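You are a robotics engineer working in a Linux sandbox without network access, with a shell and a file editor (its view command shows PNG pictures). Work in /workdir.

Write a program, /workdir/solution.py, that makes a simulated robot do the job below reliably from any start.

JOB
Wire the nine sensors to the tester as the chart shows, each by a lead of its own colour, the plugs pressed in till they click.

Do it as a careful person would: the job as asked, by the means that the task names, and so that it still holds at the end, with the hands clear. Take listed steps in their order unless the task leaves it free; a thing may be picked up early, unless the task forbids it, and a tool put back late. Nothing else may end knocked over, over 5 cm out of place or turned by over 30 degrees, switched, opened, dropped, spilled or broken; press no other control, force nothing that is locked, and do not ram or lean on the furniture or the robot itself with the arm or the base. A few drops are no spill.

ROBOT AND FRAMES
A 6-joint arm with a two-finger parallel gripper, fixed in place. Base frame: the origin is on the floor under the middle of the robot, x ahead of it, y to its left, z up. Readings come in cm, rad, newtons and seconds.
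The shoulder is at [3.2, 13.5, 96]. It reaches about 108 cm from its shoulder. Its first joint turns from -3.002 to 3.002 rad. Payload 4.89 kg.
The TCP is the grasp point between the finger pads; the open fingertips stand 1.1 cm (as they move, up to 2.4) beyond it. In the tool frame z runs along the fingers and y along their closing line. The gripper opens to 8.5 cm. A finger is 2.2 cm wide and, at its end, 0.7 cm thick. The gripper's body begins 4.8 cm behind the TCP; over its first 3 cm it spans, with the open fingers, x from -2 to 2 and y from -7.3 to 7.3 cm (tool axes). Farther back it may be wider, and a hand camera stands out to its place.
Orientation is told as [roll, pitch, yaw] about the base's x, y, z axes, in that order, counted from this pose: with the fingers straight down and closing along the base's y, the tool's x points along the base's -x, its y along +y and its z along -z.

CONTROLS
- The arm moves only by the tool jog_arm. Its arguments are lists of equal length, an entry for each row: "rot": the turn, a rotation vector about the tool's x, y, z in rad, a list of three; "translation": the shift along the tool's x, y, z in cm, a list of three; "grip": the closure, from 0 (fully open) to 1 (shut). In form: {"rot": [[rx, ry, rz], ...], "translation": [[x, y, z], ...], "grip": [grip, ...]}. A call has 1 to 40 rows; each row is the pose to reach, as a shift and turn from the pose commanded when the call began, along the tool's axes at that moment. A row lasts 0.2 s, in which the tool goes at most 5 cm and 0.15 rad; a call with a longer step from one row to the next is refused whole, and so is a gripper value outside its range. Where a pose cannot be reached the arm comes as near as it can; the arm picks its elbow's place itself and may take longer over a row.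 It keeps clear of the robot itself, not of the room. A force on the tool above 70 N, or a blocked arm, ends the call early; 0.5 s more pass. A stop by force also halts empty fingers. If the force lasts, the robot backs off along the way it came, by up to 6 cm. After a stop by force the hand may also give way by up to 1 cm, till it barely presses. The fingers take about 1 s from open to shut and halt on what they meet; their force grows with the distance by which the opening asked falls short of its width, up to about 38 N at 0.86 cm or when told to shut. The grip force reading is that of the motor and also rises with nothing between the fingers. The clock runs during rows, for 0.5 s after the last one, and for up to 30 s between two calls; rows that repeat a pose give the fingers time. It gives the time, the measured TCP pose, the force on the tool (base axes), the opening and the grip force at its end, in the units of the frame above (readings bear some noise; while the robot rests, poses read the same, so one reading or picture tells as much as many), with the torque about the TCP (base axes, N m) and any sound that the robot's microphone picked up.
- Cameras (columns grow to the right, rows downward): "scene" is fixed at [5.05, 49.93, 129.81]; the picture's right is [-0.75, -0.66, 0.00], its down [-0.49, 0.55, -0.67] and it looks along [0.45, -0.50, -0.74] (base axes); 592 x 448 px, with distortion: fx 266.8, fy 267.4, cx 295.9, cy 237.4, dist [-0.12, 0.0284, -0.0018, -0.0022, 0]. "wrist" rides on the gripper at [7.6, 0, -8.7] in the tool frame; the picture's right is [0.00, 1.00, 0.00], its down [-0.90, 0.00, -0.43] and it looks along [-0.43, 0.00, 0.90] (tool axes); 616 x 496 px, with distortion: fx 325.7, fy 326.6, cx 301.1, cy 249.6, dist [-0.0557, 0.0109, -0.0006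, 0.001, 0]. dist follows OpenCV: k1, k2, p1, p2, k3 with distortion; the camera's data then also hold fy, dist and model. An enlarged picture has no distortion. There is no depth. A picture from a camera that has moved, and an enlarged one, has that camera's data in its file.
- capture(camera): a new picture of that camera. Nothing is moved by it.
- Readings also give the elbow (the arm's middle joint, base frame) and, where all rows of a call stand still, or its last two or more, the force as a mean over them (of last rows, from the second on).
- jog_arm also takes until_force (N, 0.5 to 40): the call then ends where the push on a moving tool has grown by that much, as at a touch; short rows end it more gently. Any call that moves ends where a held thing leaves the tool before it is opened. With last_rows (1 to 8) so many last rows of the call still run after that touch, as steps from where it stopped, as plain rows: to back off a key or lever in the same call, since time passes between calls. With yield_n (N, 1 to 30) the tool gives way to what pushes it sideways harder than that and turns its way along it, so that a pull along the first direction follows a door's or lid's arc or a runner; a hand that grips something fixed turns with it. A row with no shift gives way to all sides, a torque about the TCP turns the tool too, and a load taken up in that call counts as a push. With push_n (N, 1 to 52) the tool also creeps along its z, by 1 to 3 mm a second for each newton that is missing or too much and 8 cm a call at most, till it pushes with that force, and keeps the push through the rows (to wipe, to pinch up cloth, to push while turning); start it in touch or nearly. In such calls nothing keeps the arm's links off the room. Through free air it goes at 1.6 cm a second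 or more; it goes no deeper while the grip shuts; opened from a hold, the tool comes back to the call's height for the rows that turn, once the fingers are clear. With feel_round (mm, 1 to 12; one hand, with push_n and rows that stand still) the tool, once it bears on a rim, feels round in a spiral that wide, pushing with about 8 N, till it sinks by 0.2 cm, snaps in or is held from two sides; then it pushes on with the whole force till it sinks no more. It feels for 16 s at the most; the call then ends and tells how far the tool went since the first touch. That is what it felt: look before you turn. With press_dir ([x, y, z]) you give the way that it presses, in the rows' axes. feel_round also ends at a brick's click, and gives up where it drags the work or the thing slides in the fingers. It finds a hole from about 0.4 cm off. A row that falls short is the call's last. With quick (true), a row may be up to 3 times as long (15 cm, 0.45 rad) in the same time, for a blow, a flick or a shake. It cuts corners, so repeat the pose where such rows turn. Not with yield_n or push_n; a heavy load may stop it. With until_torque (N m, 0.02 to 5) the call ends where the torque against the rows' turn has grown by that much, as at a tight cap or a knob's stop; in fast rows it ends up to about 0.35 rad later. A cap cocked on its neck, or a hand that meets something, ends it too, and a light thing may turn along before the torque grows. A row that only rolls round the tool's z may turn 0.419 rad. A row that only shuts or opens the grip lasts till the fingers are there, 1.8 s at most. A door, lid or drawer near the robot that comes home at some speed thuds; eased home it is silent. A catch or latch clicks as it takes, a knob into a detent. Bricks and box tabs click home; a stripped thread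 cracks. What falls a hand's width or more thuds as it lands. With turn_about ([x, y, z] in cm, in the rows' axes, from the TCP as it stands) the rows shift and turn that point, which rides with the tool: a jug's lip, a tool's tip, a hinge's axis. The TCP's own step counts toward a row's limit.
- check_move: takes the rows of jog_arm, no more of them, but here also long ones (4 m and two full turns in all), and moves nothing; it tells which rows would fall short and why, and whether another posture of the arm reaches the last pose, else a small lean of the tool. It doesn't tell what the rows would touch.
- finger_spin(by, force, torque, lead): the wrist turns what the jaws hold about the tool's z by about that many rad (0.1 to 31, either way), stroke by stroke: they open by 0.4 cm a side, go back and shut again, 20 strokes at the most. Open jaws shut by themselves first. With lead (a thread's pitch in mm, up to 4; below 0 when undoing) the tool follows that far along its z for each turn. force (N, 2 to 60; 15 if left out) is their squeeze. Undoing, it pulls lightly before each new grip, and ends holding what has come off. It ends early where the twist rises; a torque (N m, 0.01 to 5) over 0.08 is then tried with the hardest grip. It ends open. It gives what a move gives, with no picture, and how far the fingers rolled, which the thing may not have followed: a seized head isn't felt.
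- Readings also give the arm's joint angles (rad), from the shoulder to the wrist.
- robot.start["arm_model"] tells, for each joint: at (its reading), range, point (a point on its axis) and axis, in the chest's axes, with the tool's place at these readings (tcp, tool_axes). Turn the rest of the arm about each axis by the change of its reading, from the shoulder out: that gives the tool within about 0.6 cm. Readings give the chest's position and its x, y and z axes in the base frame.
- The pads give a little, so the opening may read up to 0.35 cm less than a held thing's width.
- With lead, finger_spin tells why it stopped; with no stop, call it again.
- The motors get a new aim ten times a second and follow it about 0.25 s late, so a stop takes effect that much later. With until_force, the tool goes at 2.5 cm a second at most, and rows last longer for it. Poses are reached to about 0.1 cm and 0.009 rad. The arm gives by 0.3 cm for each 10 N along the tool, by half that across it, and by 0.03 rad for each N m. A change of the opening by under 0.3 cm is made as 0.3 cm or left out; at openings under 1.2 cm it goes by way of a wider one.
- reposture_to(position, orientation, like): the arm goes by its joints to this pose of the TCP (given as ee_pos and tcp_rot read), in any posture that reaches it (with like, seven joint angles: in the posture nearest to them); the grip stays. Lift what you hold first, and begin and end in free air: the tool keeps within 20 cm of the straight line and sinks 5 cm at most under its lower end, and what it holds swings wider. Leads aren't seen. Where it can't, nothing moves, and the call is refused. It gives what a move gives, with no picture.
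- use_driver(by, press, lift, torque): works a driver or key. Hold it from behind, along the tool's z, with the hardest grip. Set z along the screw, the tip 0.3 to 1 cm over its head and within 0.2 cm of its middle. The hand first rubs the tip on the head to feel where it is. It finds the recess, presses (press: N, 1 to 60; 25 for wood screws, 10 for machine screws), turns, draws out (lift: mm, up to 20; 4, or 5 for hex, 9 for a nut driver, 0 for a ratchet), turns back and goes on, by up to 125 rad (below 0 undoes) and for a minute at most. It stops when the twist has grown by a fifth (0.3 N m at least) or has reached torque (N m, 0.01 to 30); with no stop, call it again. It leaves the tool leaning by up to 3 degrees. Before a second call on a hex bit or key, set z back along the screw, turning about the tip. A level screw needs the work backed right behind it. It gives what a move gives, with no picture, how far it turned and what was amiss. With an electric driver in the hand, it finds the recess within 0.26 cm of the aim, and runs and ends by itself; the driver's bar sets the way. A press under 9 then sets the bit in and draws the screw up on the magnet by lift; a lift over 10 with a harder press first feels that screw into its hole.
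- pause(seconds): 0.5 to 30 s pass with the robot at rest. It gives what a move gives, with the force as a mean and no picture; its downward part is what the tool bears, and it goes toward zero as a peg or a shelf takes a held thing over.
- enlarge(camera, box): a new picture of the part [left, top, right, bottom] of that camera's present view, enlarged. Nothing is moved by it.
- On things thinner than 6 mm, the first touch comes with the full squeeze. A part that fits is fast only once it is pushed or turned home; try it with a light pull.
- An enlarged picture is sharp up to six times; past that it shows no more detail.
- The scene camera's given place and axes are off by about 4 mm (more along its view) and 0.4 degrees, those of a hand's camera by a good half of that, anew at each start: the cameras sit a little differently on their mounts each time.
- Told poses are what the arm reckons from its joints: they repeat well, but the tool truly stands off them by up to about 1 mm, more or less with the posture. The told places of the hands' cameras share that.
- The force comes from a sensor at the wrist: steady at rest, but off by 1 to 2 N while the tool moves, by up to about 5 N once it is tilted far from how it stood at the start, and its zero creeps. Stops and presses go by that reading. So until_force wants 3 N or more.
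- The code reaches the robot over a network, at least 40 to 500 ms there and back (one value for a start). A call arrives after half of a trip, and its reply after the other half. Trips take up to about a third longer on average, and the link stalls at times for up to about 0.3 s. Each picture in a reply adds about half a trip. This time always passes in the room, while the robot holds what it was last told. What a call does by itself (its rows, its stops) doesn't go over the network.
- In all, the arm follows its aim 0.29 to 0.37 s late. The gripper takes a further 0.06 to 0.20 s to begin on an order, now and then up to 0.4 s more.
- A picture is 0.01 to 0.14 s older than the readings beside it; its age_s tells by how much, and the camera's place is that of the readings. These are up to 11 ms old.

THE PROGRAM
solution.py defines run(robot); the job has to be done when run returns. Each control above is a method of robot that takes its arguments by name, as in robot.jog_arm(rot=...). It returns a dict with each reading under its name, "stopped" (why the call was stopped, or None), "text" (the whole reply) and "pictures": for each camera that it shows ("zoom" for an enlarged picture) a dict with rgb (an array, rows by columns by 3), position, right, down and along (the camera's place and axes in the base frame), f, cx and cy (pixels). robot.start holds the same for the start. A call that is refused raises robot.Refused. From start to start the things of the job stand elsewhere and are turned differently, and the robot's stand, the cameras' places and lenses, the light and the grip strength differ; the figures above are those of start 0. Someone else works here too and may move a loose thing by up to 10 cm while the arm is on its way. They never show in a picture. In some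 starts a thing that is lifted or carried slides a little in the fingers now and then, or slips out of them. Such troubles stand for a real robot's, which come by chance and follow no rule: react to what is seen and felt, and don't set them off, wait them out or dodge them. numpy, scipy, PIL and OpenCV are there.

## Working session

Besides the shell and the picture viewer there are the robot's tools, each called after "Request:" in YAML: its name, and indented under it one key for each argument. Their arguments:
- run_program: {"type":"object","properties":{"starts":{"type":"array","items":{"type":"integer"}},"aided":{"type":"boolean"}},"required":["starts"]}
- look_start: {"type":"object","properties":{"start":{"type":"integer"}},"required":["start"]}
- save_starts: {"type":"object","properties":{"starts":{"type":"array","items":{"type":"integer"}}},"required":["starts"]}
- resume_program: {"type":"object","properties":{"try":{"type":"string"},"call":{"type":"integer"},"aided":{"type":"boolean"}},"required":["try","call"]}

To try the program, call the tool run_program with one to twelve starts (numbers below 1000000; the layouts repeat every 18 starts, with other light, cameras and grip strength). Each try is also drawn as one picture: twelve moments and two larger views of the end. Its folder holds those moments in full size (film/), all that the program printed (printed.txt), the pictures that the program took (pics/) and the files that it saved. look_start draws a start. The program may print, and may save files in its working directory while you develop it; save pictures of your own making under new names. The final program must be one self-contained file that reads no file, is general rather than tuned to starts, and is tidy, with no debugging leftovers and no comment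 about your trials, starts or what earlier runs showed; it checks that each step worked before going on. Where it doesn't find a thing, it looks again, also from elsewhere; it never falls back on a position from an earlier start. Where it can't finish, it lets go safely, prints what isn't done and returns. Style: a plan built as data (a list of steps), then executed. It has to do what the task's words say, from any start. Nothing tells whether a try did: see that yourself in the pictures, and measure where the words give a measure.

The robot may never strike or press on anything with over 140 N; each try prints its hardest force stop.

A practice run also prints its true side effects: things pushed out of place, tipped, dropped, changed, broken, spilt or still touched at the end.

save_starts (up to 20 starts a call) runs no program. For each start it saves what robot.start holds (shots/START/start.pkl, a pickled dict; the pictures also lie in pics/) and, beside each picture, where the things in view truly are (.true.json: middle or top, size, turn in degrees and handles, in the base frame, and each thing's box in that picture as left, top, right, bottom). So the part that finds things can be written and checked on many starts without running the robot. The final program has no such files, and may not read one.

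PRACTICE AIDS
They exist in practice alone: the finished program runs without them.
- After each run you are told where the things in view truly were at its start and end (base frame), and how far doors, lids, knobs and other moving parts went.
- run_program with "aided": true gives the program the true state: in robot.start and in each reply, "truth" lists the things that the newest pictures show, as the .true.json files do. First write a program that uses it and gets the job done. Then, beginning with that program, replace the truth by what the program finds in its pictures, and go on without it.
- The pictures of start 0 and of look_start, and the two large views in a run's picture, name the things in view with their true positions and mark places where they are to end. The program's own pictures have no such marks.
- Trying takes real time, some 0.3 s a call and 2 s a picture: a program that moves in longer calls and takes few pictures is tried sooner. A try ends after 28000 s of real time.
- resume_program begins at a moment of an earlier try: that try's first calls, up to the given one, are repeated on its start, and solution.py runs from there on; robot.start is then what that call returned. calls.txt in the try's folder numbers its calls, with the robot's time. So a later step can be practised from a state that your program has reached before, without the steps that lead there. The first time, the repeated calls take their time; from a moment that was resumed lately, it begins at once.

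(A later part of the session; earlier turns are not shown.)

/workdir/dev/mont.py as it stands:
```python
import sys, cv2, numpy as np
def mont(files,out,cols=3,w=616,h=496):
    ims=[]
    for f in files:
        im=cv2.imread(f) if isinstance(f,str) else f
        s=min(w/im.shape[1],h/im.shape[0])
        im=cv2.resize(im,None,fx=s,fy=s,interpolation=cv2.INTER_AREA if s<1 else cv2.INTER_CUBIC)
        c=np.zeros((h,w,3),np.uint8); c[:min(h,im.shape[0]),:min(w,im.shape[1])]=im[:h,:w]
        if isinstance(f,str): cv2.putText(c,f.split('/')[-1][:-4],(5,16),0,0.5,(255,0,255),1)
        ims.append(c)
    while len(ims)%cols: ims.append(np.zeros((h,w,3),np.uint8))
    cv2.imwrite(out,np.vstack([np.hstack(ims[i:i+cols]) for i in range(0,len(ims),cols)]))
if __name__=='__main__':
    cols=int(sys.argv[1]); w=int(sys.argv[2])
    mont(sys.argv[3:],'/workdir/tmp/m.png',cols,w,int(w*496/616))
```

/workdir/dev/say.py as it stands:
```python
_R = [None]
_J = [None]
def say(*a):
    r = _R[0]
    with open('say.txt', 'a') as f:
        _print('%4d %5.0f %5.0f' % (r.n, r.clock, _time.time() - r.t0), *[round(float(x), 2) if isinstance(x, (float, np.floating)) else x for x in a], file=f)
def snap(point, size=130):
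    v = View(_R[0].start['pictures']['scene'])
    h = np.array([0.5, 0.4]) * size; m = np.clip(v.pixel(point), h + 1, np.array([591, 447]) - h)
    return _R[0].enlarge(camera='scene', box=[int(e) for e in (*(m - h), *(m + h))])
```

```bash
cd /workdir && wc -l src/* && cat src/f_arm.py src/i_job.py
```

```text
   74 src/a_head.py
  112 src/b_view.py
  121 src/c_rack.py
   61 src/d_chart.py
  290 src/e_plugs.py
  141 src/f_arm.py
  202 src/g_cell.py
  215 src/h_choose.py
  522 src/i_job.py
   22 src/j_run.py
 1760 total
# ---------------------------------------------------------------- the arm

class Linkage:
    """Where the arm's wrist and elbow are for a pose of the tool, in the posture that it starts in."""

    def __init__(self, reading):
        model = reading["arm_model"]
        point = np.array(model["point"]) + reading["chest position"]
        side = np.array(model["axis"][1])
        self.base = point[0]
        self.wrist_offset = (point[5] - point[0]) @ side
        self.upper_arm = np.linalg.norm(np.cross(point[3] - point[1], side))
        self.forearm = np.linalg.norm(np.cross(point[4] - point[3], side))
        self.wrist_link = abs((point[6] - point[5]) @ model["axis"][5])
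        self.tool_link = abs((np.add(model["tcp"], reading["chest position"]) - point[5]) @ model["axis"][6])
        self.spin_limit = model["range"][6][1]

    def bearing(self, wrist):
        """The way the arm points when its wrist is at a place."""
        radius = np.linalg.norm((wrist - self.base)[:2])
        return yaw_of(wrist - self.base) - np.arcsin(min(self.wrist_offset / radius, 1.0))

    def solve(self, pose):
        """Points along the wrist and forearm, or None if the pose is out of reach."""
        position, axes = pose
        wrist = position - self.tool_link * axes[:, 2]
        side = np.cross(UP, heading(self.bearing(wrist)))
        if np.linalg.norm((wrist - self.base)[:2]) < self.wrist_offset + 14 or abs(side @ axes[:, 2]) > 0.95:
            return None
        back = unit(np.cross(side, axes[:, 2]))
        bend = wrist + self.wrist_link * back
        end = bend - self.wrist_offset * side
        span = np.linalg.norm(end - self.base)
        spin = -np.arctan2(back @ axes[:, 1], back @ axes[:, 0])
        shortest = 22 if end[2] > self.base[2] else 31
        if not shortest < span < self.upper_arm + self.forearm - 1.0 or abs(spin) > self.spin_limit - 0.12:
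            return None
        along = (end - self.base) / span
        share = (span ** 2 + self.upper_arm ** 2 - self.forearm ** 2) / (2 * span)
        elbow = self.base + share * along + np.sqrt(self.upper_arm ** 2 - share ** 2) * np.cross(along, side)
        if side @ axes[:, 2] < -0.8 and back @ unit(end - elbow) > -0.85:     # the hand folds against the forearm
            return None
        return np.array([wrist, (wrist + bend) / 2, bend, (bend + end) / 2, end, (3 * end + elbow) / 4])

    def reaches(self, pose):
        return self.solve(pose) is not None

    def angles(self, pose):
        """Yaw, pitch and roll, with the yaw counted on from the arm's bearing so that it never wraps."""
        roll, pitch, yaw = Rotation.from_matrix(pose[1] @ TOOL_DOWN).as_euler("xyz")
        middle = self.bearing(pose[0] - self.tool_link * pose[1][:, 2])
        return np.array([middle + wrap(yaw - middle), pitch, roll])

    def rows(self, poses, step=4.5, swing=0.13, eased=False):
        """Poses from just after the first through the others, at most step and swing apart.

        Eased rows change their speed slowly, so that a hanging lead does not swing."""
        states = [np.concatenate([pose[0], self.angles(pose)]) for pose in poses]
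        rows = states[:1]
        for start, goal in zip(states, states[1:]):
            count = max(np.linalg.norm((goal - start)[:3]) / step, np.linalg.norm((goal - start)[3:]) / swing, 1)
            rows += list(np.linspace(start, goal, int(np.ceil(count)) + 1)[1:])
        for span in (4, 5) if eased else ():
            padded = np.pad(rows, ((span - 1, span - 1), (0, 0)), "edge")
            rows = np.lib.stride_tricks.sliding_window_view(padded, span, axis=0).mean(-1)
        return [(row[:3], tool_axes(*row[3:])) for row in rows[1:]]


class Arm:
    """The robot's controls, in base-frame poses."""

    def __init__(self, robot):
        self.robot = robot
        self.linkage = Linkage(robot.start)
        self.mount = np.zeros(6)
        self.balance = white_balance(robot.start["pictures"]["wrist"]["rgb"])
        self.clicked = False
        self.note(robot.start)
        self.aim = self.pose
        self.opening = min(self.width, FULL_OPENING)

    def note(self, reading):
        self.reading = reading
        roll, pitch, yaw = reading["tcp_rot"]
        self.pose = np.array(reading["ee_pos"], float), tool_axes(yaw, pitch, roll)
        self.force = np.array(reading["ft_force"], float)
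        self.width = reading["width"]
        self.clicked |= any(sound in str(reading.get("heard")) for sound in ("snap", "click"))

    def jog(self, poses, **options):
        """One call with a row for each pose. Tells whether it got to the last one."""
        position, axes = self.aim
        grip = float(np.clip(1 - self.opening / FULL_OPENING, 0, 1))
        try:
            self.note(self.robot.jog_arm(rot=[turn_between(axes, r).tolist() for _, r in poses],
                                         translation=[((p - position) @ axes).tolist() for p, _ in poses],
                                         grip=[grip] * len(poses), **options))
        except self.robot.Refused as refusal:
            raise Trouble(f"a move was refused ({refusal})") from refusal
        lag, twist = self.pose[0] - poses[-1][0], turn_between(poses[-1][1], self.pose[1])
        arrived = not self.reading["stopped"] and "out of reach" not in self.reading["text"]
        if not arrived or np.linalg.norm(lag) > 1.0 + 0.05 * np.linalg.norm(self.force):
            self.aim = self.pose
        elif np.linalg.norm(poses[-1][0] - position) > 3:
            self.aim = (poses[-1][0] + np.clip(lag / 3, -0.3, 0.3),
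                        poses[-1][1] @ turn(np.clip(twist / 3, -0.008, 0.008)))
        else:
            self.aim = poses[-1]
        return arrived

    def move(self, *goals, step=4.5, swing=0.13, eased=False, **options):
        """Go through the poses on straight lines. Tells whether it got to the last one."""
        poses = self.linkage.rows((self.aim, *goals), step, swing, eased)
        while poses:
            # Tilting shifts the force reading, so a call that stops on force may not tilt far.
            tilted = [axes[2] @ self.aim[1][2] < 0.8 and "until_force" in options for _, axes in poses[:40]]
            count = (tilted + [True]).index(True)
            if not self.jog(poses[:count], **options):
                return False
            del poses[:count]
        return True

    def set_opening(self, opening):
        self.opening = opening
        self.jog([self.aim])

    def look(self):
        return View(self.robot.capture(camera="wrist")["pictures"]["wrist"], self.mount, self.balance)

    def look_closely(self, point, size=240):
        """An enlarged wrist picture about a point."""
        start = self.robot.start
        roll, pitch, yaw = start["tcp_rot"]
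        in_tool = (point - self.pose[0]) @ self.pose[1]
        middle = View(start["pictures"]["wrist"]).pixel(start["ee_pos"] + tool_axes(yaw, pitch, roll) @ in_tool)
        half = np.array([0.5, 0.4]) * size
        middle = np.clip(middle, half, np.array(start["pictures"]["wrist"]["rgb"].shape[1::-1]) - half - 1)
        box = [int(edge) for edge in (*(middle - half), *(middle + half))]
        return View(self.robot.enlarge(camera="wrist", box=box)["pictures"]["zoom"], self.mount, self.balance)


# ---------------------------------------------------------------- the job

ZONES = ((13, 31), (-9, 32), (-12, 0), (-9, -32), (13, -31))     # parts of the bench, behind and left of the sensors
RACK_ZONES = ((4, 11), (4, -11))
ATTEMPTS = 12


@dataclass
class Wire:
    """A line of the chart, with the lead that was taken for it."""
    sensor: int
    socket: int
    lead: Lead | None = None
    lanes: list = field(default_factory=list)     # the ways from the sensor to where the free plug has been laid
    reach: float = 21.0                           # how far off it came to lie the last time
    misses: int = 0                               # attempts at the free plug since then

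    @property
    def lane(self):
        return self.lanes[-1]

    @property
    def colour(self):
        return ROW_COLOURS["sensor"][self.sensor]

    @property
    def ends(self):
        return [("sensor", self.sensor), ("tester", self.socket)]

    def __str__(self):
        return f"{ROW_LABELS['sensor'][self.sensor]}-{ROW_LABELS['tester'][self.socket]}"


class Job:
    def __init__(self, robot):
        self.arm = Arm(robot)
        self.bench = None
        self.held = None          # the plug between the fingers, in the tool's frame
        self.disturbed = []       # where leads were taken up or laid down since the map was last brought up to date
        self.eye_offsets = []     # where the camera saw sockets, from where they were expected

    # Moving

    def go(self, *goals, **options):
        arrived = self.arm.move(*goals, **options)
        self.check_grip()
        if not arrived:
            say("  STOP", self.arm.force, self.arm.reading["stopped"] and self.arm.reading["stopped"][:60], self.arm.pose[0], np.degrees(self.arm.reading["tcp_rot"]).round())
            raise Trouble("something is in the way")

    def feel(self, *goals):
        """Go slowly, and give up if the hand or its lead catches on something."""
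        self.go(*goals, until_force=7)

    def travel(self, goal):
        way = self.bench.route(self.arm.aim, goal, max(self.arm.opening, self.arm.width))
        (self.feel if self.held else self.go)(*way)

    def check_grip(self):
        if self.held and self.arm.width < 1.1:
            self.held = None
            self.disturbed.append(self.arm.pose[0])
            raise Trouble("the plug slipped out of the fingers")

    def withdraw(self):
        """Open the fingers and take the hand up, working it free if a cable hooks it."""
        arm = self.arm
        self.held = None
        arm.set_opening(GRASP_OPENING)
        position, axes = next(filter(arm.linkage.reaches, (backed(arm.aim, way) for way in (4, 3, 2))), arm.aim)
        if position[2] > BENCH_Z + 30:
            return
        arm.move((position, axes), until_force=6)
        ahead = np.cross(UP, axes[:, 1])
        for attempt, (forth, aside) in enumerate(((0, 0), (0, 0), (3, 0), (0, 3), (0, -3), (-3, 0), (6, 0), (0, 0))):
            low = self.bench.within_reach((position + forth * ahead + aside * axes[:, 1] + UP, axes))
            arm.move(low, self.bench.within_reach(raised(low, 12)), until_force=5 if attempt < 7 else 30)
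            if not arm.reading["stopped"]:
                return
            say("  RETREAT stop", attempt, arm.force)
        raise Trouble("the hand is caught")

    def let_go(self):
        """Lower what the hand holds till it rests on something, and take the hand away."""
        if self.held:
            self.disturbed.append(self.arm.aim[0])
< truncated lines 266-407 >
...        if settled:
                break
        pose = grasp.pose(plug)
        arm.move(grasp.pose(plug, 1.6), pose, until_force=6)
        if np.linalg.norm(arm.pose[0] - pose[0]) > 0.6 or not self.close_on(plug):
            say("  MISS", arm.pose[0] - pose[0], arm.width)
            raise Trouble("the fingers did not get hold of the plug")
        self.feel(grasp.pose(plug, 2))

    def take(self, wire, plug, wished_lean):
        """Get a grip on a loose plug with which it can be pressed in, setting it down in between if need be."""
        for attempt in range(3):
            if attempt:
                laid = self.set_down(wire)
                plugs = self.measure(wire.colour, laid.centre, yaw_of(-laid.way))
                plug = min(plugs, key=lambda plug: np.linalg.norm(plug.centre - laid.centre), default=None)
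                if plug is None or np.linalg.norm(plug.centre - laid.centre) > 3.5:
                    raise Trouble("the plug did not stay where it was laid")
            self.pick(plug, wished_lean)
            _, clear = self.inspect()
            if self.held.fit_to_press and (clear or attempt == 2):
                return
        raise Trouble("the plug sits badly in the fingers")

    def hoist(self, place):
        """Lift the held lead off the place where it lies till it hangs free in front of the sensors."""
        arm, bench = self.arm, self.bench
        yaw = arm.linkage.angles(arm.aim)[0]
        back, left, _ = bench.frame.local(place)
        front = bench.place(-11, left, 0)
        # A lead that lies among the sockets has to come straight up, or its plug wedges between them.
        routes = [(bench.place(4, np.clip(left + aside, -20, 20), 0), HANG + 20) for aside in (0, 10, -10)]
        if back < -3 or abs(left) > 23:
            routes.insert(0, (place if back > -11 and abs(left) > 23 else front, HANG + 5))
        for over, height in routes:
            try:
                self.feel(bench.within_reach(raised(arm.aim, 5)),
                          *(hanging_pose(bench, self.held, at, height, yaw) for at in (over, front)))
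                return
            except Trouble:
                if self.held is None:
                    raise
                self.feel(raised(arm.aim, -8))
        raise Trouble("the lead is caught")

    def trail(self, touchdown, toward, height, yaw):
        """Set the hanging plug down and draw the lead out from there, coming down to a height."""
        def hanging(place, level):
            return hanging_pose(self.bench, self.held, place, level, yaw)

        self.go(hanging(touchdown, HANG + 5), eased=True)
        self.go(hanging(touchdown, HANG + 1), hanging(touchdown + (toward - touchdown) / 4, HANG - 4),
                hanging(toward, height), step=2, eased=True)

    def under_cable(self):
        """Roughly where the held lead lies or hangs."""
        arm = self.arm
        return self.held.carried(arm.pose).centre + (LOOP + 1) * heading(arm.linkage.angles(arm.aim)[0])

    def set_down(self, wire):
        """Lay the held plug where it is easy to grasp, and give it as it lies there."""
        arm, bench = self.arm, self.bench
        if wire.ends[0] in bench.seated:
            side = np.sign(wire.lane @ bench.frame.axes[:, 1])
            place = bench.socket(wire.ends[0]) + bench.frame.axes @ [-11.5, side * np.sqrt(wire.reach ** 2 - 144), 0]
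            way = heading(bench.frame.yaw - side * np.radians(74))
        else:
            self.hoist(self.under_cable())
            place, way = choose_spot(bench, self.under_cable())
            self.disturbed.append(place)
            bench.marks.append((place, -5))      # the cable bends at the held end, which then no longer lies well
            self.trail(place + 22 * way, place + (LOOP + 2) * way, 14, yaw_of(way))
        plug = level_plug(wire.colour, [*place[:2], BENCH_Z + HALF_BODY[0]], -way)
        axes = tool_axes(yaw_of(way), np.clip(self.held.lean, -0.6, 0.85))
        pose = plug.centre - axes @ self.held.centre, axes
        self.travel(raised(pose, 3))
        arm.move(raised(pose, 0.3), until_force=7)
        self.withdraw()
        return plug

    def in_hole(self):
        """Whether the held plug's pin stands in a hole, as told by a small move aside."""
        arm = self.arm
        arm.move(arm.pose)
        (position, axes), force = arm.aim, arm.force
        arm.move((position + 0.4 * axes[:, 1], axes))
        resistance = (force - arm.force) @ axes[:, 1]
        say("  HOLE", resistance)
        arm.move((position, axes))
        return resistance > 4

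    def push_shoulder(self, mouth):
        """Push the plug in a socket on with the fingertips behind its body, which bears more than a grip does.

        If it does not click, it ends gripped as usual."""
        arm, axes = self.arm, self.arm.aim[1]
        held, self.held = plug_in_hand(self.held.colour, self.held.lean), None
        shoulder = mouth + 2 * HALF_BODY[2] * UP - axes @ PAD_CORNER, axes
        arm.set_opening(2.0)
        arm.move(raised(shoulder, 0.8), until_force=10)
        arm.set_opening(0.3)
        for beyond in (1.3, 2.1):
            if not arm.clicked:
                arm.move(raised(shoulder, -beyond), step=0.25)
                say("  SHOULDER", arm.width, (arm.pose[0] - shoulder[0]), arm.force, arm.clicked)
        snap(mouth, 80)
        arm.move(raised(shoulder, 0.3))
        if not arm.clicked:
            pose = mouth - 0.7 * PIN * UP - axes @ held.tip, axes
            arm.set_opening(GRASP_OPENING)
            arm.move(pose, until_force=10)
            if not self.close_on(held.carried(pose)):
                self.disturbed.append(mouth)
                raise Trouble("the plug fell out of the socket")

    def push_home(self, mouth):
        """Push the held plug down into the socket under it. Tells whether it clicked."""
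        def depth():
            say("  push", 0.3 + 0.9 * bool(force), self.held.carried(arm.pose).tip - mouth, arm.force, arm.clicked)
            return (mouth - self.held.carried(arm.pose).tip)[2]

        arm = self.arm
        arm.clicked = force = False
        flush = arm.aim[0] + mouth - self.held.carried(arm.pose).tip, arm.aim[1]
        # The first push only feels for the hole.
        arm.move(raised(flush, 0.3), raised(flush, -PIN - 0.3), step=0.25, until_force=10)
        if (sunk := depth()) > 0 and not arm.clicked:
            force = True
            arm.move(raised(flush, -sunk), raised(flush, -PIN - 1.2), step=0.25, until_force=35)
            if depth() > 0.45 and not arm.clicked and self.in_hole() and not arm.clicked:
                self.push_shoulder(mouth)
        if self.held:
            self.go(raised(arm.pose, 0.1 if arm.clicked else 2), step=1)
        return arm.clicked

    def press(self, end, yaw):
        """Bring the held plug down on a socket, press it in till it clicks, and let go."""
        def over(*places):
            poses = [upright_pose(self.held, socket + out * outward + height * UP, yaw) for out, height in places]
            return [pose for pose in poses[:-1] if bench.clearance(pose, arm.width, fingers=False) > 0.3] + poses[-1:]

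        arm, bench = self.arm, self.bench
        socket, frame = bench.socket(end), turn(yaw * UP)
        # Coming in low and from outside the rows, the hand pushes other cables aside instead of down on the socket.
        outward, offset = (-bench.frame.axes[:, 0], 4) if end[0] == "sensor" else (bench.frame.axes[:, 0], 0)
        for attempt, miss in enumerate(((0, 0), (0, 0), (0.2, 0), (-0.2, 0), (0, 0.2), (0, -0.2))):
            if attempt:
                self.feel(*over((0, 1.5), (offset, 5)))
            if not (self.inspect()[1] or attempt == 0) or not self.held.fit_to_press:
                raise Trouble("the plug has slid in the fingers")
            if attempt:
                arm.move(*over((3.5, 5), (3.5, 0.3), (-2, 0.3), (0, 0.3)), until_force=6)
                self.go(*over((0, 1.2)), step=1)
            else:
                self.feel(*over((offset, 5), (offset, 1.2), (0, 1.2)))
            view, _ = self.inspect()
            pixel = eye_pixel(view, socket, end[0], self.held.colour)
            if pixel is not None:
                self.eye_offsets.append((view.at_height(pixel, socket[2]) - socket) @ frame)
            mouth = socket + frame @ (np.median(self.eye_offsets[-3:] or [np.zeros(3)], 0) + [*miss, 0])
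            arm.move(upright_pose(self.held, mouth + 0.5 * UP, yaw), until_force=10)
            if self.push_home(mouth):
                bench.seated[end] = yaw
                self.withdraw()
                return
            snap(socket)
        raise Trouble("the plug did not click")

    def grip_seated(self, end):
        """Shut the fingers on the plug in a socket. Tells whether it is still there."""
        arm, bench = self.arm, self.bench
        socket, held = bench.socket(end), plug_in_hand(ROW_COLOURS[end[0]][end[1]], 1.05)
        others = copy.copy(bench)
        others.seated = {other: yaw for other, yaw in bench.seated.items() if other != end}
        pose = upright_pose(held, socket - PIN * UP, choose_yaw(others, held, socket, bench.seated[end])[1])
        behind = backed(pose, 4)
        arm.opening = GRASP_OPENING
        self.travel(bench.within_reach(raised(behind, 12)))
        self.feel(behind, pose)
        if not self.close_on(held.carried(pose)):
            del bench.seated[end]
        return self.held is not None

    def unplug(self, end):
        if not self.grip_seated(end):
            raise Trouble("the plug is no longer in its socket")
        del self.bench.seated[end]
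        self.go(raised(self.arm.aim, 3), step=0.3)

    # Steps

    def plug_sensor(self, wire, place, lane=None, yaw=None):
        """Lift the held lead off a place, lay its free plug on a lane and press the held one into the sensor."""
        bench = self.bench
        socket = bench.socket(wire.ends[0])
        if lane is None:
            _, lane, yaw = choose_lane(bench, wire.sensor, wire.lead, wire.lanes)
        wire.lanes.append(lane)
        wire.misses = 0
        self.hoist(place)
        self.disturbed.append(socket + 20 * lane)
        length = min(28, -17.5 / (lane @ bench.frame.axes[:, 0]))
        self.trail(socket + length * lane, socket + 0.43 * length * lane, 15, yaw)
        self.press(wire.ends[0], yaw := choose_yaw(bench, self.held, socket, yaw)[1])
        say("  yaw", np.degrees(yaw - bench.frame.yaw), "lane", np.degrees(wrap(yaw_of(wire.lane) - bench.frame.yaw)))

    def plug_tester(self, wire, plug):
        """Bring the free plug of the sensor's lead over the sensors and press it into the tester."""
        arm, bench = self.arm, self.bench
        anchor, socket = map(bench.socket, wire.ends)
        if not wire.misses:
            wire.reach = np.clip(np.linalg.norm((plug.centre - anchor)[:2]) + 2, 16, 21)
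        wire.misses += 1
        self.take(wire, plug, 50)
        _, yaw = choose_yaw(bench, self.held, socket, yaw_of(anchor - socket))
        say("  yaw", np.degrees(yaw - bench.frame.yaw), "cost", _)
        halfway = np.array([*(anchor + arm.aim[0])[:2] / 2, socket[2] + 13])
        self.feel(raised(arm.aim, 2), upright_pose(self.held, halfway, (arm.linkage.angles(arm.aim)[0] + yaw) / 2),
                  bench.within_reach(upright_pose(self.held, socket + 13 * UP, yaw)))
        self.press(wire.ends[1], yaw)

    def lay_anew(self, wire, plug):
        """Take a lead out of its sensor to lay its free plug, which is None if it was not found, in a better place."""
        bench, end = self.bench, wire.ends[0]
        laid_badly = plug and not wire.misses and bench.frame.local(plug.centre)[0] > -8
        lane = correct_lane(bench, end, wire.lane, plug) if laid_badly else ()
        self.unplug(end)
        say("UNPLUGGED")
        self.plug_sensor(wire, plug.centre if plug else self.under_cable(), *lane)

    def advance(self, wire):
        """Bring a wire one step on, from whatever state its lead is in."""
        bench = self.bench
        sensor, socket = wire.ends
        if sensor in bench.seated:
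            plug = self.find_free_plug(wire)
            anchor, lane, side = bench.socket(sensor), wire.lane, np.sign(wire.lane @ bench.frame.axes[:, 1])
            plug and say("  MATE along", (plug.centre - anchor) @ lane, "front", (plug.centre - anchor) @ np.cross(UP, lane) * side, "turn", side * np.degrees(wrap(yaw_of(plug.way) - yaw_of(lane))), "dip", np.degrees(np.arcsin(-plug.way[2])), "roll", np.degrees(np.arcsin(plug.axes[2, 1])))
            if plug and wire.misses < 3 and choose_grasp(bench, plug):
                self.plug_tester(wire, plug)
            else:
                self.lay_anew(wire, plug)
            return
        if socket in bench.seated:
            self.unplug(socket)
        else:
            wire.lead = self.find_lead(wire)
            say("WIRE", wire, "curl", wire.lead.curl, wire.lead.coiled)
            self.disturbed.append(wire.lead.plug.centre)
            bench.marks.append((wire.lead.plug.centre, 3))
            bench.take(wire.lead)
            self.take(wire, wire.lead.plug, 60)
        self.plug_sensor(wire, self.under_cable())

    def connect(self, wire):
        """Wire one sensor to its socket."""
        self.bench.marks.clear()
        for attempt in itertools.count():
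            if all(end in self.bench.seated for end in wire.ends):
                return
            if attempt == ATTEMPTS:
                raise Trouble("it did not work in several attempts")
            try:
                self.advance(wire)
            except Trouble as trouble:
                say("TROUBLE", trouble)
                snap(self.arm.pose[0])
                try:
                    if self.held:
                        self.set_down(wire)
                except Trouble as further:
                    say("TROUBLE", further)
                self.let_go()

    def check(self):
        """Look whether every plug still stands in its socket; feel for those that are hidden, and press them again."""
        bench = self.bench
        doubtful = list(bench.seated)
        for swivel, pitch, left in itertools.product((0, 0.5, -0.5), (-0.7, -0.4), (9, -9)):
            if doubtful:
                view = self.view_of(bench.place(5, left, 9), 30, bench.frame.yaw + swivel, pitch)
                doubtful = [end for end in doubtful
                            if not stands(view, seated_plug(ROW_COLOURS[end[0]][end[1]], bench.socket(end)))]
                say("DOUBT", len(doubtful))
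        for end in doubtful:
            say("RESEAT", end)
            try:
                if self.grip_seated(end):
                    self.go(raised(self.arm.aim, -1.2), self.arm.aim, step=0.25)
            finally:
                self.withdraw()

    def park(self):
        self.let_go()
        self.travel((self.bench.place(-18, 0, 32), tool_axes(self.bench.frame.yaw)))
```

```bash
cd /workdir && cat dev/env.py dev/log.py dev/build.sh; ls runs | tail -12; ls runs/018_start2 | head
```

```text
import pickle,time,glob,json,sys,os
exec(''.join(open(f).read() for f in sorted(glob.glob('/workdir/src/*.py'))))
np.set_printoptions(precision=2,suppress=True,linewidth=200)
sys.path.insert(0,'/workdir/dev')
from mont import mont
def pic(f):
    p=json.load(open(f[:-4]+'.json')); p['rgb']=cv2.imread(f)[...,::-1].copy(); return p
def log(d):
    out=[]; f=open(d+'/log.pkl','rb')
    while True:
        try: out.append(pickle.load(f))
        except Exception: return out
def wrists(d,mount=np.zeros(6)):
    P=[pic(f) for f in sorted(glob.glob(d+'/pics/*_wrist.png'))]
    b=white_balance(P[0]['rgb']); return [View(p,mount,b) for p in P[1:]]
def bgr(v): return np.ascontiguousarray(np.clip(v.rgb,0,255).astype(np.uint8)[...,::-1])
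def ip(p): return tuple(int(round(x)) for x in p)
def drawplug(im,v,p,col=(255,255,255),k=1):
    C=np.array(list(itertools.product((-1,1),repeat=3)))*HALF_BODY
    q=v.pixel(p.centre+C@p.axes.T)*k+(k-1)/2
    for i in range(8):
        for b in (1,2,4):
            if not i&b: cv2.line(im,ip(q[i]),ip(q[i|b]),col,1,cv2.LINE_AA)
    cv2.line(im,ip(v.pixel(p.centre)*k),ip(v.pixel(p.tip)*k),(255,0,255),1)
say=print
def offline_bench(k):
    V=wrists(f'/workdir/runs/006_start{k}')
    rows,mount=adjust(V,find_rows(V[0]))
    st=pickle.load(open(f'/workdir/shots/{k}/start.pkl','rb'))
    b=Bench(Linkage(st),rows,read_chart(V[4],rows['tester']))
    for v in V[:1]+V[5:]: b.update(v)
    return b,V
def run_pics(d):
    """call number -> picture file"""
    files=sorted(glob.glob(d+'/pics/*.png'),key=lambda f:int(os.path.basename(f).split('_')[0]))[2:]
    ns=[n for n,name,k,o,t in log(d) if name in('capture','enlarge')]
    return dict(zip(ns,files))
def run_cal(d):
    f=d+'/cal.pkl'
    f='/workdir/tmp/cal_'+os.path.basename(d)+'.pkl'
    if not os.path.exists(f):
        P=[pic(x) for x in list(run_pics(d).values())[:7]]; b=white_balance(pic(d+'/pics/000_wrist.png')['rgb'])
        V=[View(p,np.zeros(6),b) for p in P]
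        rows,mount=adjust(V,find_rows(V[0])); pickle.dump(({k:(r.middle,r.yaw) for k,r in rows.items()},mount,b),open(f,'wb'))
    rows,mount,b=pickle.load(open(f,'rb')); return {k:Row(*r) for k,r in rows.items()},mount,b
def pose_of(o):
    r,p,y=o['tcp_rot']; return np.array(o['ee_pos'],float),tool_axes(y,p,r)
def inhand_set(dirs):
    out=[]
    for d in dirs:
        F=run_pics(d); rows,mount,b=run_cal(d)
        for n,name,k,o,t in log(d):
            if 'ee_pos' in o: pose=pose_of(o); w=o['width']; pitch=o['tcp_rot'][1]
            if name=='enlarge' and k['camera']=='wrist' and 1.2<w<1.6:
                c=pose[0]+pose[1]@[-0.5,0,2.3]
                T=[x for x in o['truth'] if 'plug' in x['name'] and np.linalg.norm(x['centre']-c)<1.5]
                if T: out.append(dict(f=F[n],view=View(pic(F[n]),mount,b),pose=pose,colour=T[0]['name'].split()[0],centre=(T[0]['centre']-pose[0])@pose[1],tilt=T[0]['tilt'],pitch=np.degrees(pitch)))
    return out
def draw_map(b):
    im=np.array([[40,40,40],[0,0,255],[0,255,255],[255,80,0]],np.uint8)[b.paint]; im[(b.top>0)&(b.paint==0)]=(60,110,60)
    for p in b.loose:
        L=b.trace(p); line=np.int32(b.cells(L.cable)[::-1]).T.copy()
        cv2.polylines(im,[line],False,(255,255,255) if L.mate else (255,0,255),1)
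        cv2.line(im,ip(b.cells(p.tail)[::-1]),ip(b.cells(p.tip)[::-1]),(0,0,0) if (g:=choose_grasp(b,p)) and g.lean>0.7 else (255,0,255),2)
    return im[::-1,::-1]
def load_bench(d):
    z=pickle.load(open(d+'/bench.pkl','rb'))
    b=Bench(Linkage(log(d)[0][3]),{k:Row(*r) for k,r in z['rows'].items()},Chart(*z['chart']))
    b.paint,b.top,b.loose=z['paint'],z['top'],[Plug(*p) for p in z['loose']]
    return b
def calls(d,a,b):
    for n,name,k,o,t in log(d):
        if a<=n<=b and 'ee_pos' in o: print(n,len(k.get('rot',[])),k.get('until_force'),o['ee_pos'],np.degrees(o['tcp_rot']).round(),o['ft_force'],o['width'],o.get('heard') or '',(o['stopped'] or '')[:70],*[v for q,v in o.items() if 'out of reach' in q])
def before(d,n,cam=None,back=0):
    F=run_pics(d); K={m:(name,k.get('camera')) for m,name,k,o,t in log(d)}
    return F[[m for m in F if m<=n and (cam is None or K[m]=={'w':('capture','wrist'),'z':('enlarge','wrist'),'s':('enlarge','scene')}[cam])][-1-back]]


import pickle as _pickle, time as _time
np.set_printoptions(precision=2, suppress=True, linewidth=200)
class Logged:
    def __init__(s, robot):
        s.r = robot; s.start = robot.start; s.Refused = robot.Refused; s.n = 0
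        s.f = open('log.pkl', 'wb'); s.t0 = _time.time(); s.dump('start', {}, robot.start)
    def dump(s, name, k, o):
        o = dict(o); s.clock = o.get('clock', s.__dict__.get('clock', 0))
        o['pictures'] = {c: {a: (b if a != 'rgb' else None) for a, b in p.items()} for c, p in (o.get('pictures') or {}).items()}
        _pickle.dump((s.n, name, k, o, _time.time() - s.t0), s.f); s.f.flush()
    def __getattr__(s, name):
        def call(**k):
            if _time.time() - s.t0 > 4200 and name == 'jog_arm': raise RuntimeError('dev time limit')
            o = getattr(s.r, name)(**k); s.n += 1; s.dump(name, k, o); return o
        return call
cd /workdir; cat src/*.py dev/log.py dev/say.py dev/${1:-tail}.py > solution.py; python3 dev/lint.py
017_start10
017_start14
017_start2
017_start9
018_start1
018_start14
018_start16
018_start17
018_start2
018_start3
018_start7
018_start9
calls.txt
film
film.png
log.pkl
pics
printed.txt
say.txt
solution.py
```

```bash
cd /workdir && sed -n 80,232p src/i_job.py; cat src/j_run.py
```

```text
            say("  RETREAT stop", attempt, arm.force)
        raise Trouble("the hand is caught")

    def let_go(self):
        """Lower what the hand holds till it rests on something, and take the hand away."""
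        if self.held:
            self.disturbed.append(self.arm.aim[0])
            self.arm.move(raised(self.arm.aim, BENCH_Z + 2 - self.arm.aim[0][2]), until_force=6)
        self.withdraw()

    # Looking

    def view_of(self, target, distance, yaw, pitch=0.1):
        """A picture of a place, from the asked side or else from where the arm can go."""
        poses = [viewpoint(target, distance + more, y, p) for more in (0, 6, 12) for y in (yaw, yaw_of(target))
                 for p in (pitch, pitch - 0.2, pitch - 0.4, pitch - 0.6, pitch - 0.8)]
        pose = next((p for p in poses if self.bench.clearance(p, self.arm.opening, arches=True) > 2), None)
        if pose is None:
            raise Trouble("there is no place to look from")
        self.travel(pose)
        return self.arm.look()

    def find_rack(self):
        """Look from above, first where the scene camera suggests, till both rows of sockets are in view."""
        arm = self.arm
        places = [70 * heading(bearing) + BENCH_Z * UP for bearing in (0, 0.4, 0.8, 0.2, -0.4, -0.8, -0.2)]
        centre = work_centre(View(arm.robot.start["pictures"]["scene"]))
        if centre is not None:
            places = [turn(swing * UP) @ centre for swing in (0, 0.15, -0.15)] + places
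        for place in places:
            place = min(np.linalg.norm(place[:2]), 78) * heading(yaw_of(place)) + (BENCH_Z + 7) * UP
            arm.move(viewpoint(place, 42, yaw_of(place), 0))
            view = arm.look()
            rows = find_rows(view)
            if len(rows) == 2 and np.linalg.norm(rows["sensor"].local(rows["tester"].middle)[:2] - [10.5, 0]) < 5:
                return view, rows
        raise Trouble("the sensors and the tester were not found")

    def survey(self):
        """Measure the sockets, read the chart and map the loose leads."""
        arm = self.arm
        view, rows = self.find_rack()
        views, row = [view], rows["sensor"]
        back, left, _ = row.axes.T
        for swivel in (0, 0.25, -0.25, 0.5):
            for target, distance, yaw, pitch in ((row.middle + 3 * back - 6 * left, 29, -1.0, 0.0),
                                                 (row.middle + 3 * back + 6 * left, 29, 1.0, 0.0),
                                                 (row.middle + 22 * back + 5 * UP, 42, 0.0, -0.6)):
                arm.move(viewpoint(target, distance + 8 * abs(swivel), row.yaw + yaw + swivel, pitch))
                views.append(arm.look())
            try:
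                sheet = views[-1]
                self.bench = Bench(arm.linkage, rows, read_chart(sheet, rows["tester"]))
                views += [self.view_of(self.bench.place(*zone, 0), 44, row.yaw, 0.0) for zone in ZONES]
                rows, arm.mount = adjust(views, rows)
                self.bench = Bench(arm.linkage, rows, read_chart(sheet, rows["tester"]))
            except Trouble as trouble:
                print(f"Looking again: {trouble}.")
                continue
            for view in views[:1] + views[-len(ZONES):]:
                self.bench.update(view)
            return
        raise Trouble("the sockets and the chart could not be measured")

    def look_over(self, place):
        """Bring the map up to date around a place."""
        back, left, _ = self.bench.frame.local(place)
        target = self.bench.place(np.clip(back, -12, 13 if abs(left) > 20 else -8), left, 0)
        self.bench.update(self.view_of(target, 38, self.bench.frame.yaw))

    def measure(self, colour, place, yaw, pitch=0.4, top=2.0):
        """The loose plugs of a colour around a place and up to a height above the bench, seen from two sides."""
        target = np.array([*place[:2], BENCH_Z + top / 2])
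        views = [self.view_of(target, 31, yaw + swivel, pitch) for swivel in (0.5, -0.5)]
        return plugs_in_space(views, colour, BENCH_Z + np.arange(0.7, top, 0.4), np.arange(0, min(top / 2, 1.6), 0.25),
                              lambda at: (self.bench.distance(at) > 0.4) & (np.linalg.norm(at - target, axis=-1) < 16))

    def find_lead(self, wire):
        """Choose a loose lead for a wire, searching the bench and the rack if the map has none."""
        bench = self.bench
        while self.disturbed:
            self.look_over(self.disturbed.pop())
        searches = [(zone, False) for zone in ZONES] + [(zone, True) for zone in ZONES + RACK_ZONES]
        while (lead := choose_lead(bench, wire.sensor)[1]) is None:
            if not searches:
                raise Trouble("no lead of that colour can be got at")
            zone, closely = searches.pop(0)
            place = bench.place(*zone, 0)
            if closely:
                bench.loose += self.measure(wire.colour, place, yaw_of(place), -0.4, 11)
            else:
                self.look_over(place)
        return lead

    def find_free_plug(self, wire):
        """The other plug of the lead that is in a wire's sensor, or None."""
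        bench = self.bench
        anchor, socket = map(bench.socket, wire.ends)
        lanes = [wire.lane] + [heading(bench.frame.yaw + angle) for angle in (2.2, -2.2)]
        searches = [(anchor + 19 * lane, yaw_of(-lane)) for lane in lanes]
        searches.insert(0 if wire.lead.coiled else 1, (anchor, bench.frame.yaw, -0.6, 11))
        for place, *viewing in searches + [((anchor + socket) / 2, bench.frame.yaw, -0.2, 11)]:
            plugs = [plug for plug in self.measure(wire.colour, place, *viewing)
                     if np.linalg.norm(plug.tail - anchor) < CABLE]
            for plug in sorted(plugs, key=lambda plug: np.linalg.norm(plug.centre - place) + 20 * bench.mapped(plug)):
                middle = bench.place(-3, bench.frame.local((anchor + plug.centre) / 2)[1], 0)
                if joined(self.view_of(middle, 42, bench.frame.yaw), plug, seated_plug(wire.colour, anchor)):
                    return plug
                say("  UNJOINED", bench.frame.local(plug.centre))
            # Other cables may hide this one; a single new plug on the lane is the lead's own.
            new = [plug for plug in plugs if not bench.mapped(plug)]
            if len(new) == 1 and np.linalg.norm((new[0].centre - anchor - 20 * wire.lane)[:2]) < 6:
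                return new[0]
        return None

    def inspect(self):
        """Measure how the plug sits in the fingers. Gives the picture, and whether it showed the plug."""
        arm = self.arm
        view = arm.look_closely(arm.pose[0] + arm.pose[1] @ [-0.4, 0, 2.6])
        seen = gripped_plug(view, arm.pose, self.held, np.pi / 4 * (arm.width > 1.6))
        self.held = seen or self.held
        return view, seen is not None

    # Handling

    def close_on(self, plug):
        """Shut the fingers on a plug. Tells whether they met it."""
        self.arm.set_opening(0.0)
        self.held = plug.seen_from(self.arm.pose) if 1.15 < self.arm.width < 2.1 else None
        return self.held is not None

    def pick(self, plug, wished_lean):
        """Grasp a loose plug, after a last look from close by, and lift it a little."""
        arm, bench = self.arm, self.bench
        for _ in range(3):
            grasp = choose_grasp(bench, plug, wished_lean)
            if grasp is None:
                raise Trouble("the hand cannot get at the plug")
            grasp = widened(bench, plug, grasp)
            near, arm.opening = grasp.pose(plug, 2), grasp.opening
            if np.linalg.norm(arm.aim[0] - near[0]) > 4 or np.linalg.norm(turn_between(arm.aim[1], near[1])) > 0.6:
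                self.travel(bench.within_reach(raised(near, 6)))
            self.feel(near)
            seen = plug_up_close(arm.look_closely(plug.centre), plug)
            if seen is None:
                raise Trouble("the plug is not where it was")
            say("pick", np.degrees(grasp.lean), grasp.cost, np.linalg.norm(seen.tip - plug.tip), bench.frame.local(seen.centre), seen.way)
            settled, plug = np.linalg.norm([seen.tip - plug.tip, seen.tail - plug.tail]) < 0.8, seen
            if settled:
                break
        pose = grasp.pose(plug)
        arm.move(grasp.pose(plug, 1.6), pose, until_force=6)
        if np.linalg.norm(arm.pose[0] - pose[0]) > 0.6 or not self.close_on(plug):


def run(robot):
    job = Job(robot)
    try:
        job.survey()
    except Trouble as trouble:
        print(f"Nothing is wired: {trouble}.")
        return

    wires = [Wire(sensor, job.bench.chart.wiring[sensor]) for sensor in choose_order(job.bench)]
    wiring = [(f"Wiring {wire}", job.connect, wire) for wire in wires]
    # The second round only makes good what failed or what the check found loose.
    plan = [*wiring, ("Checking the plugs", job.check)] * 2 + [("Parking", job.park)]
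    for name, action, *arguments in plan:
        try:
            action(*arguments)
        except Trouble as trouble:
            print(f"{name}: {trouble}.")

    undone = [str(wire) for wire in wires if not all(end in job.bench.seated for end in wire.ends)]
    print(f"Not wired: {', '.join(undone)}." if undone else "All nine sensors are wired.")
```

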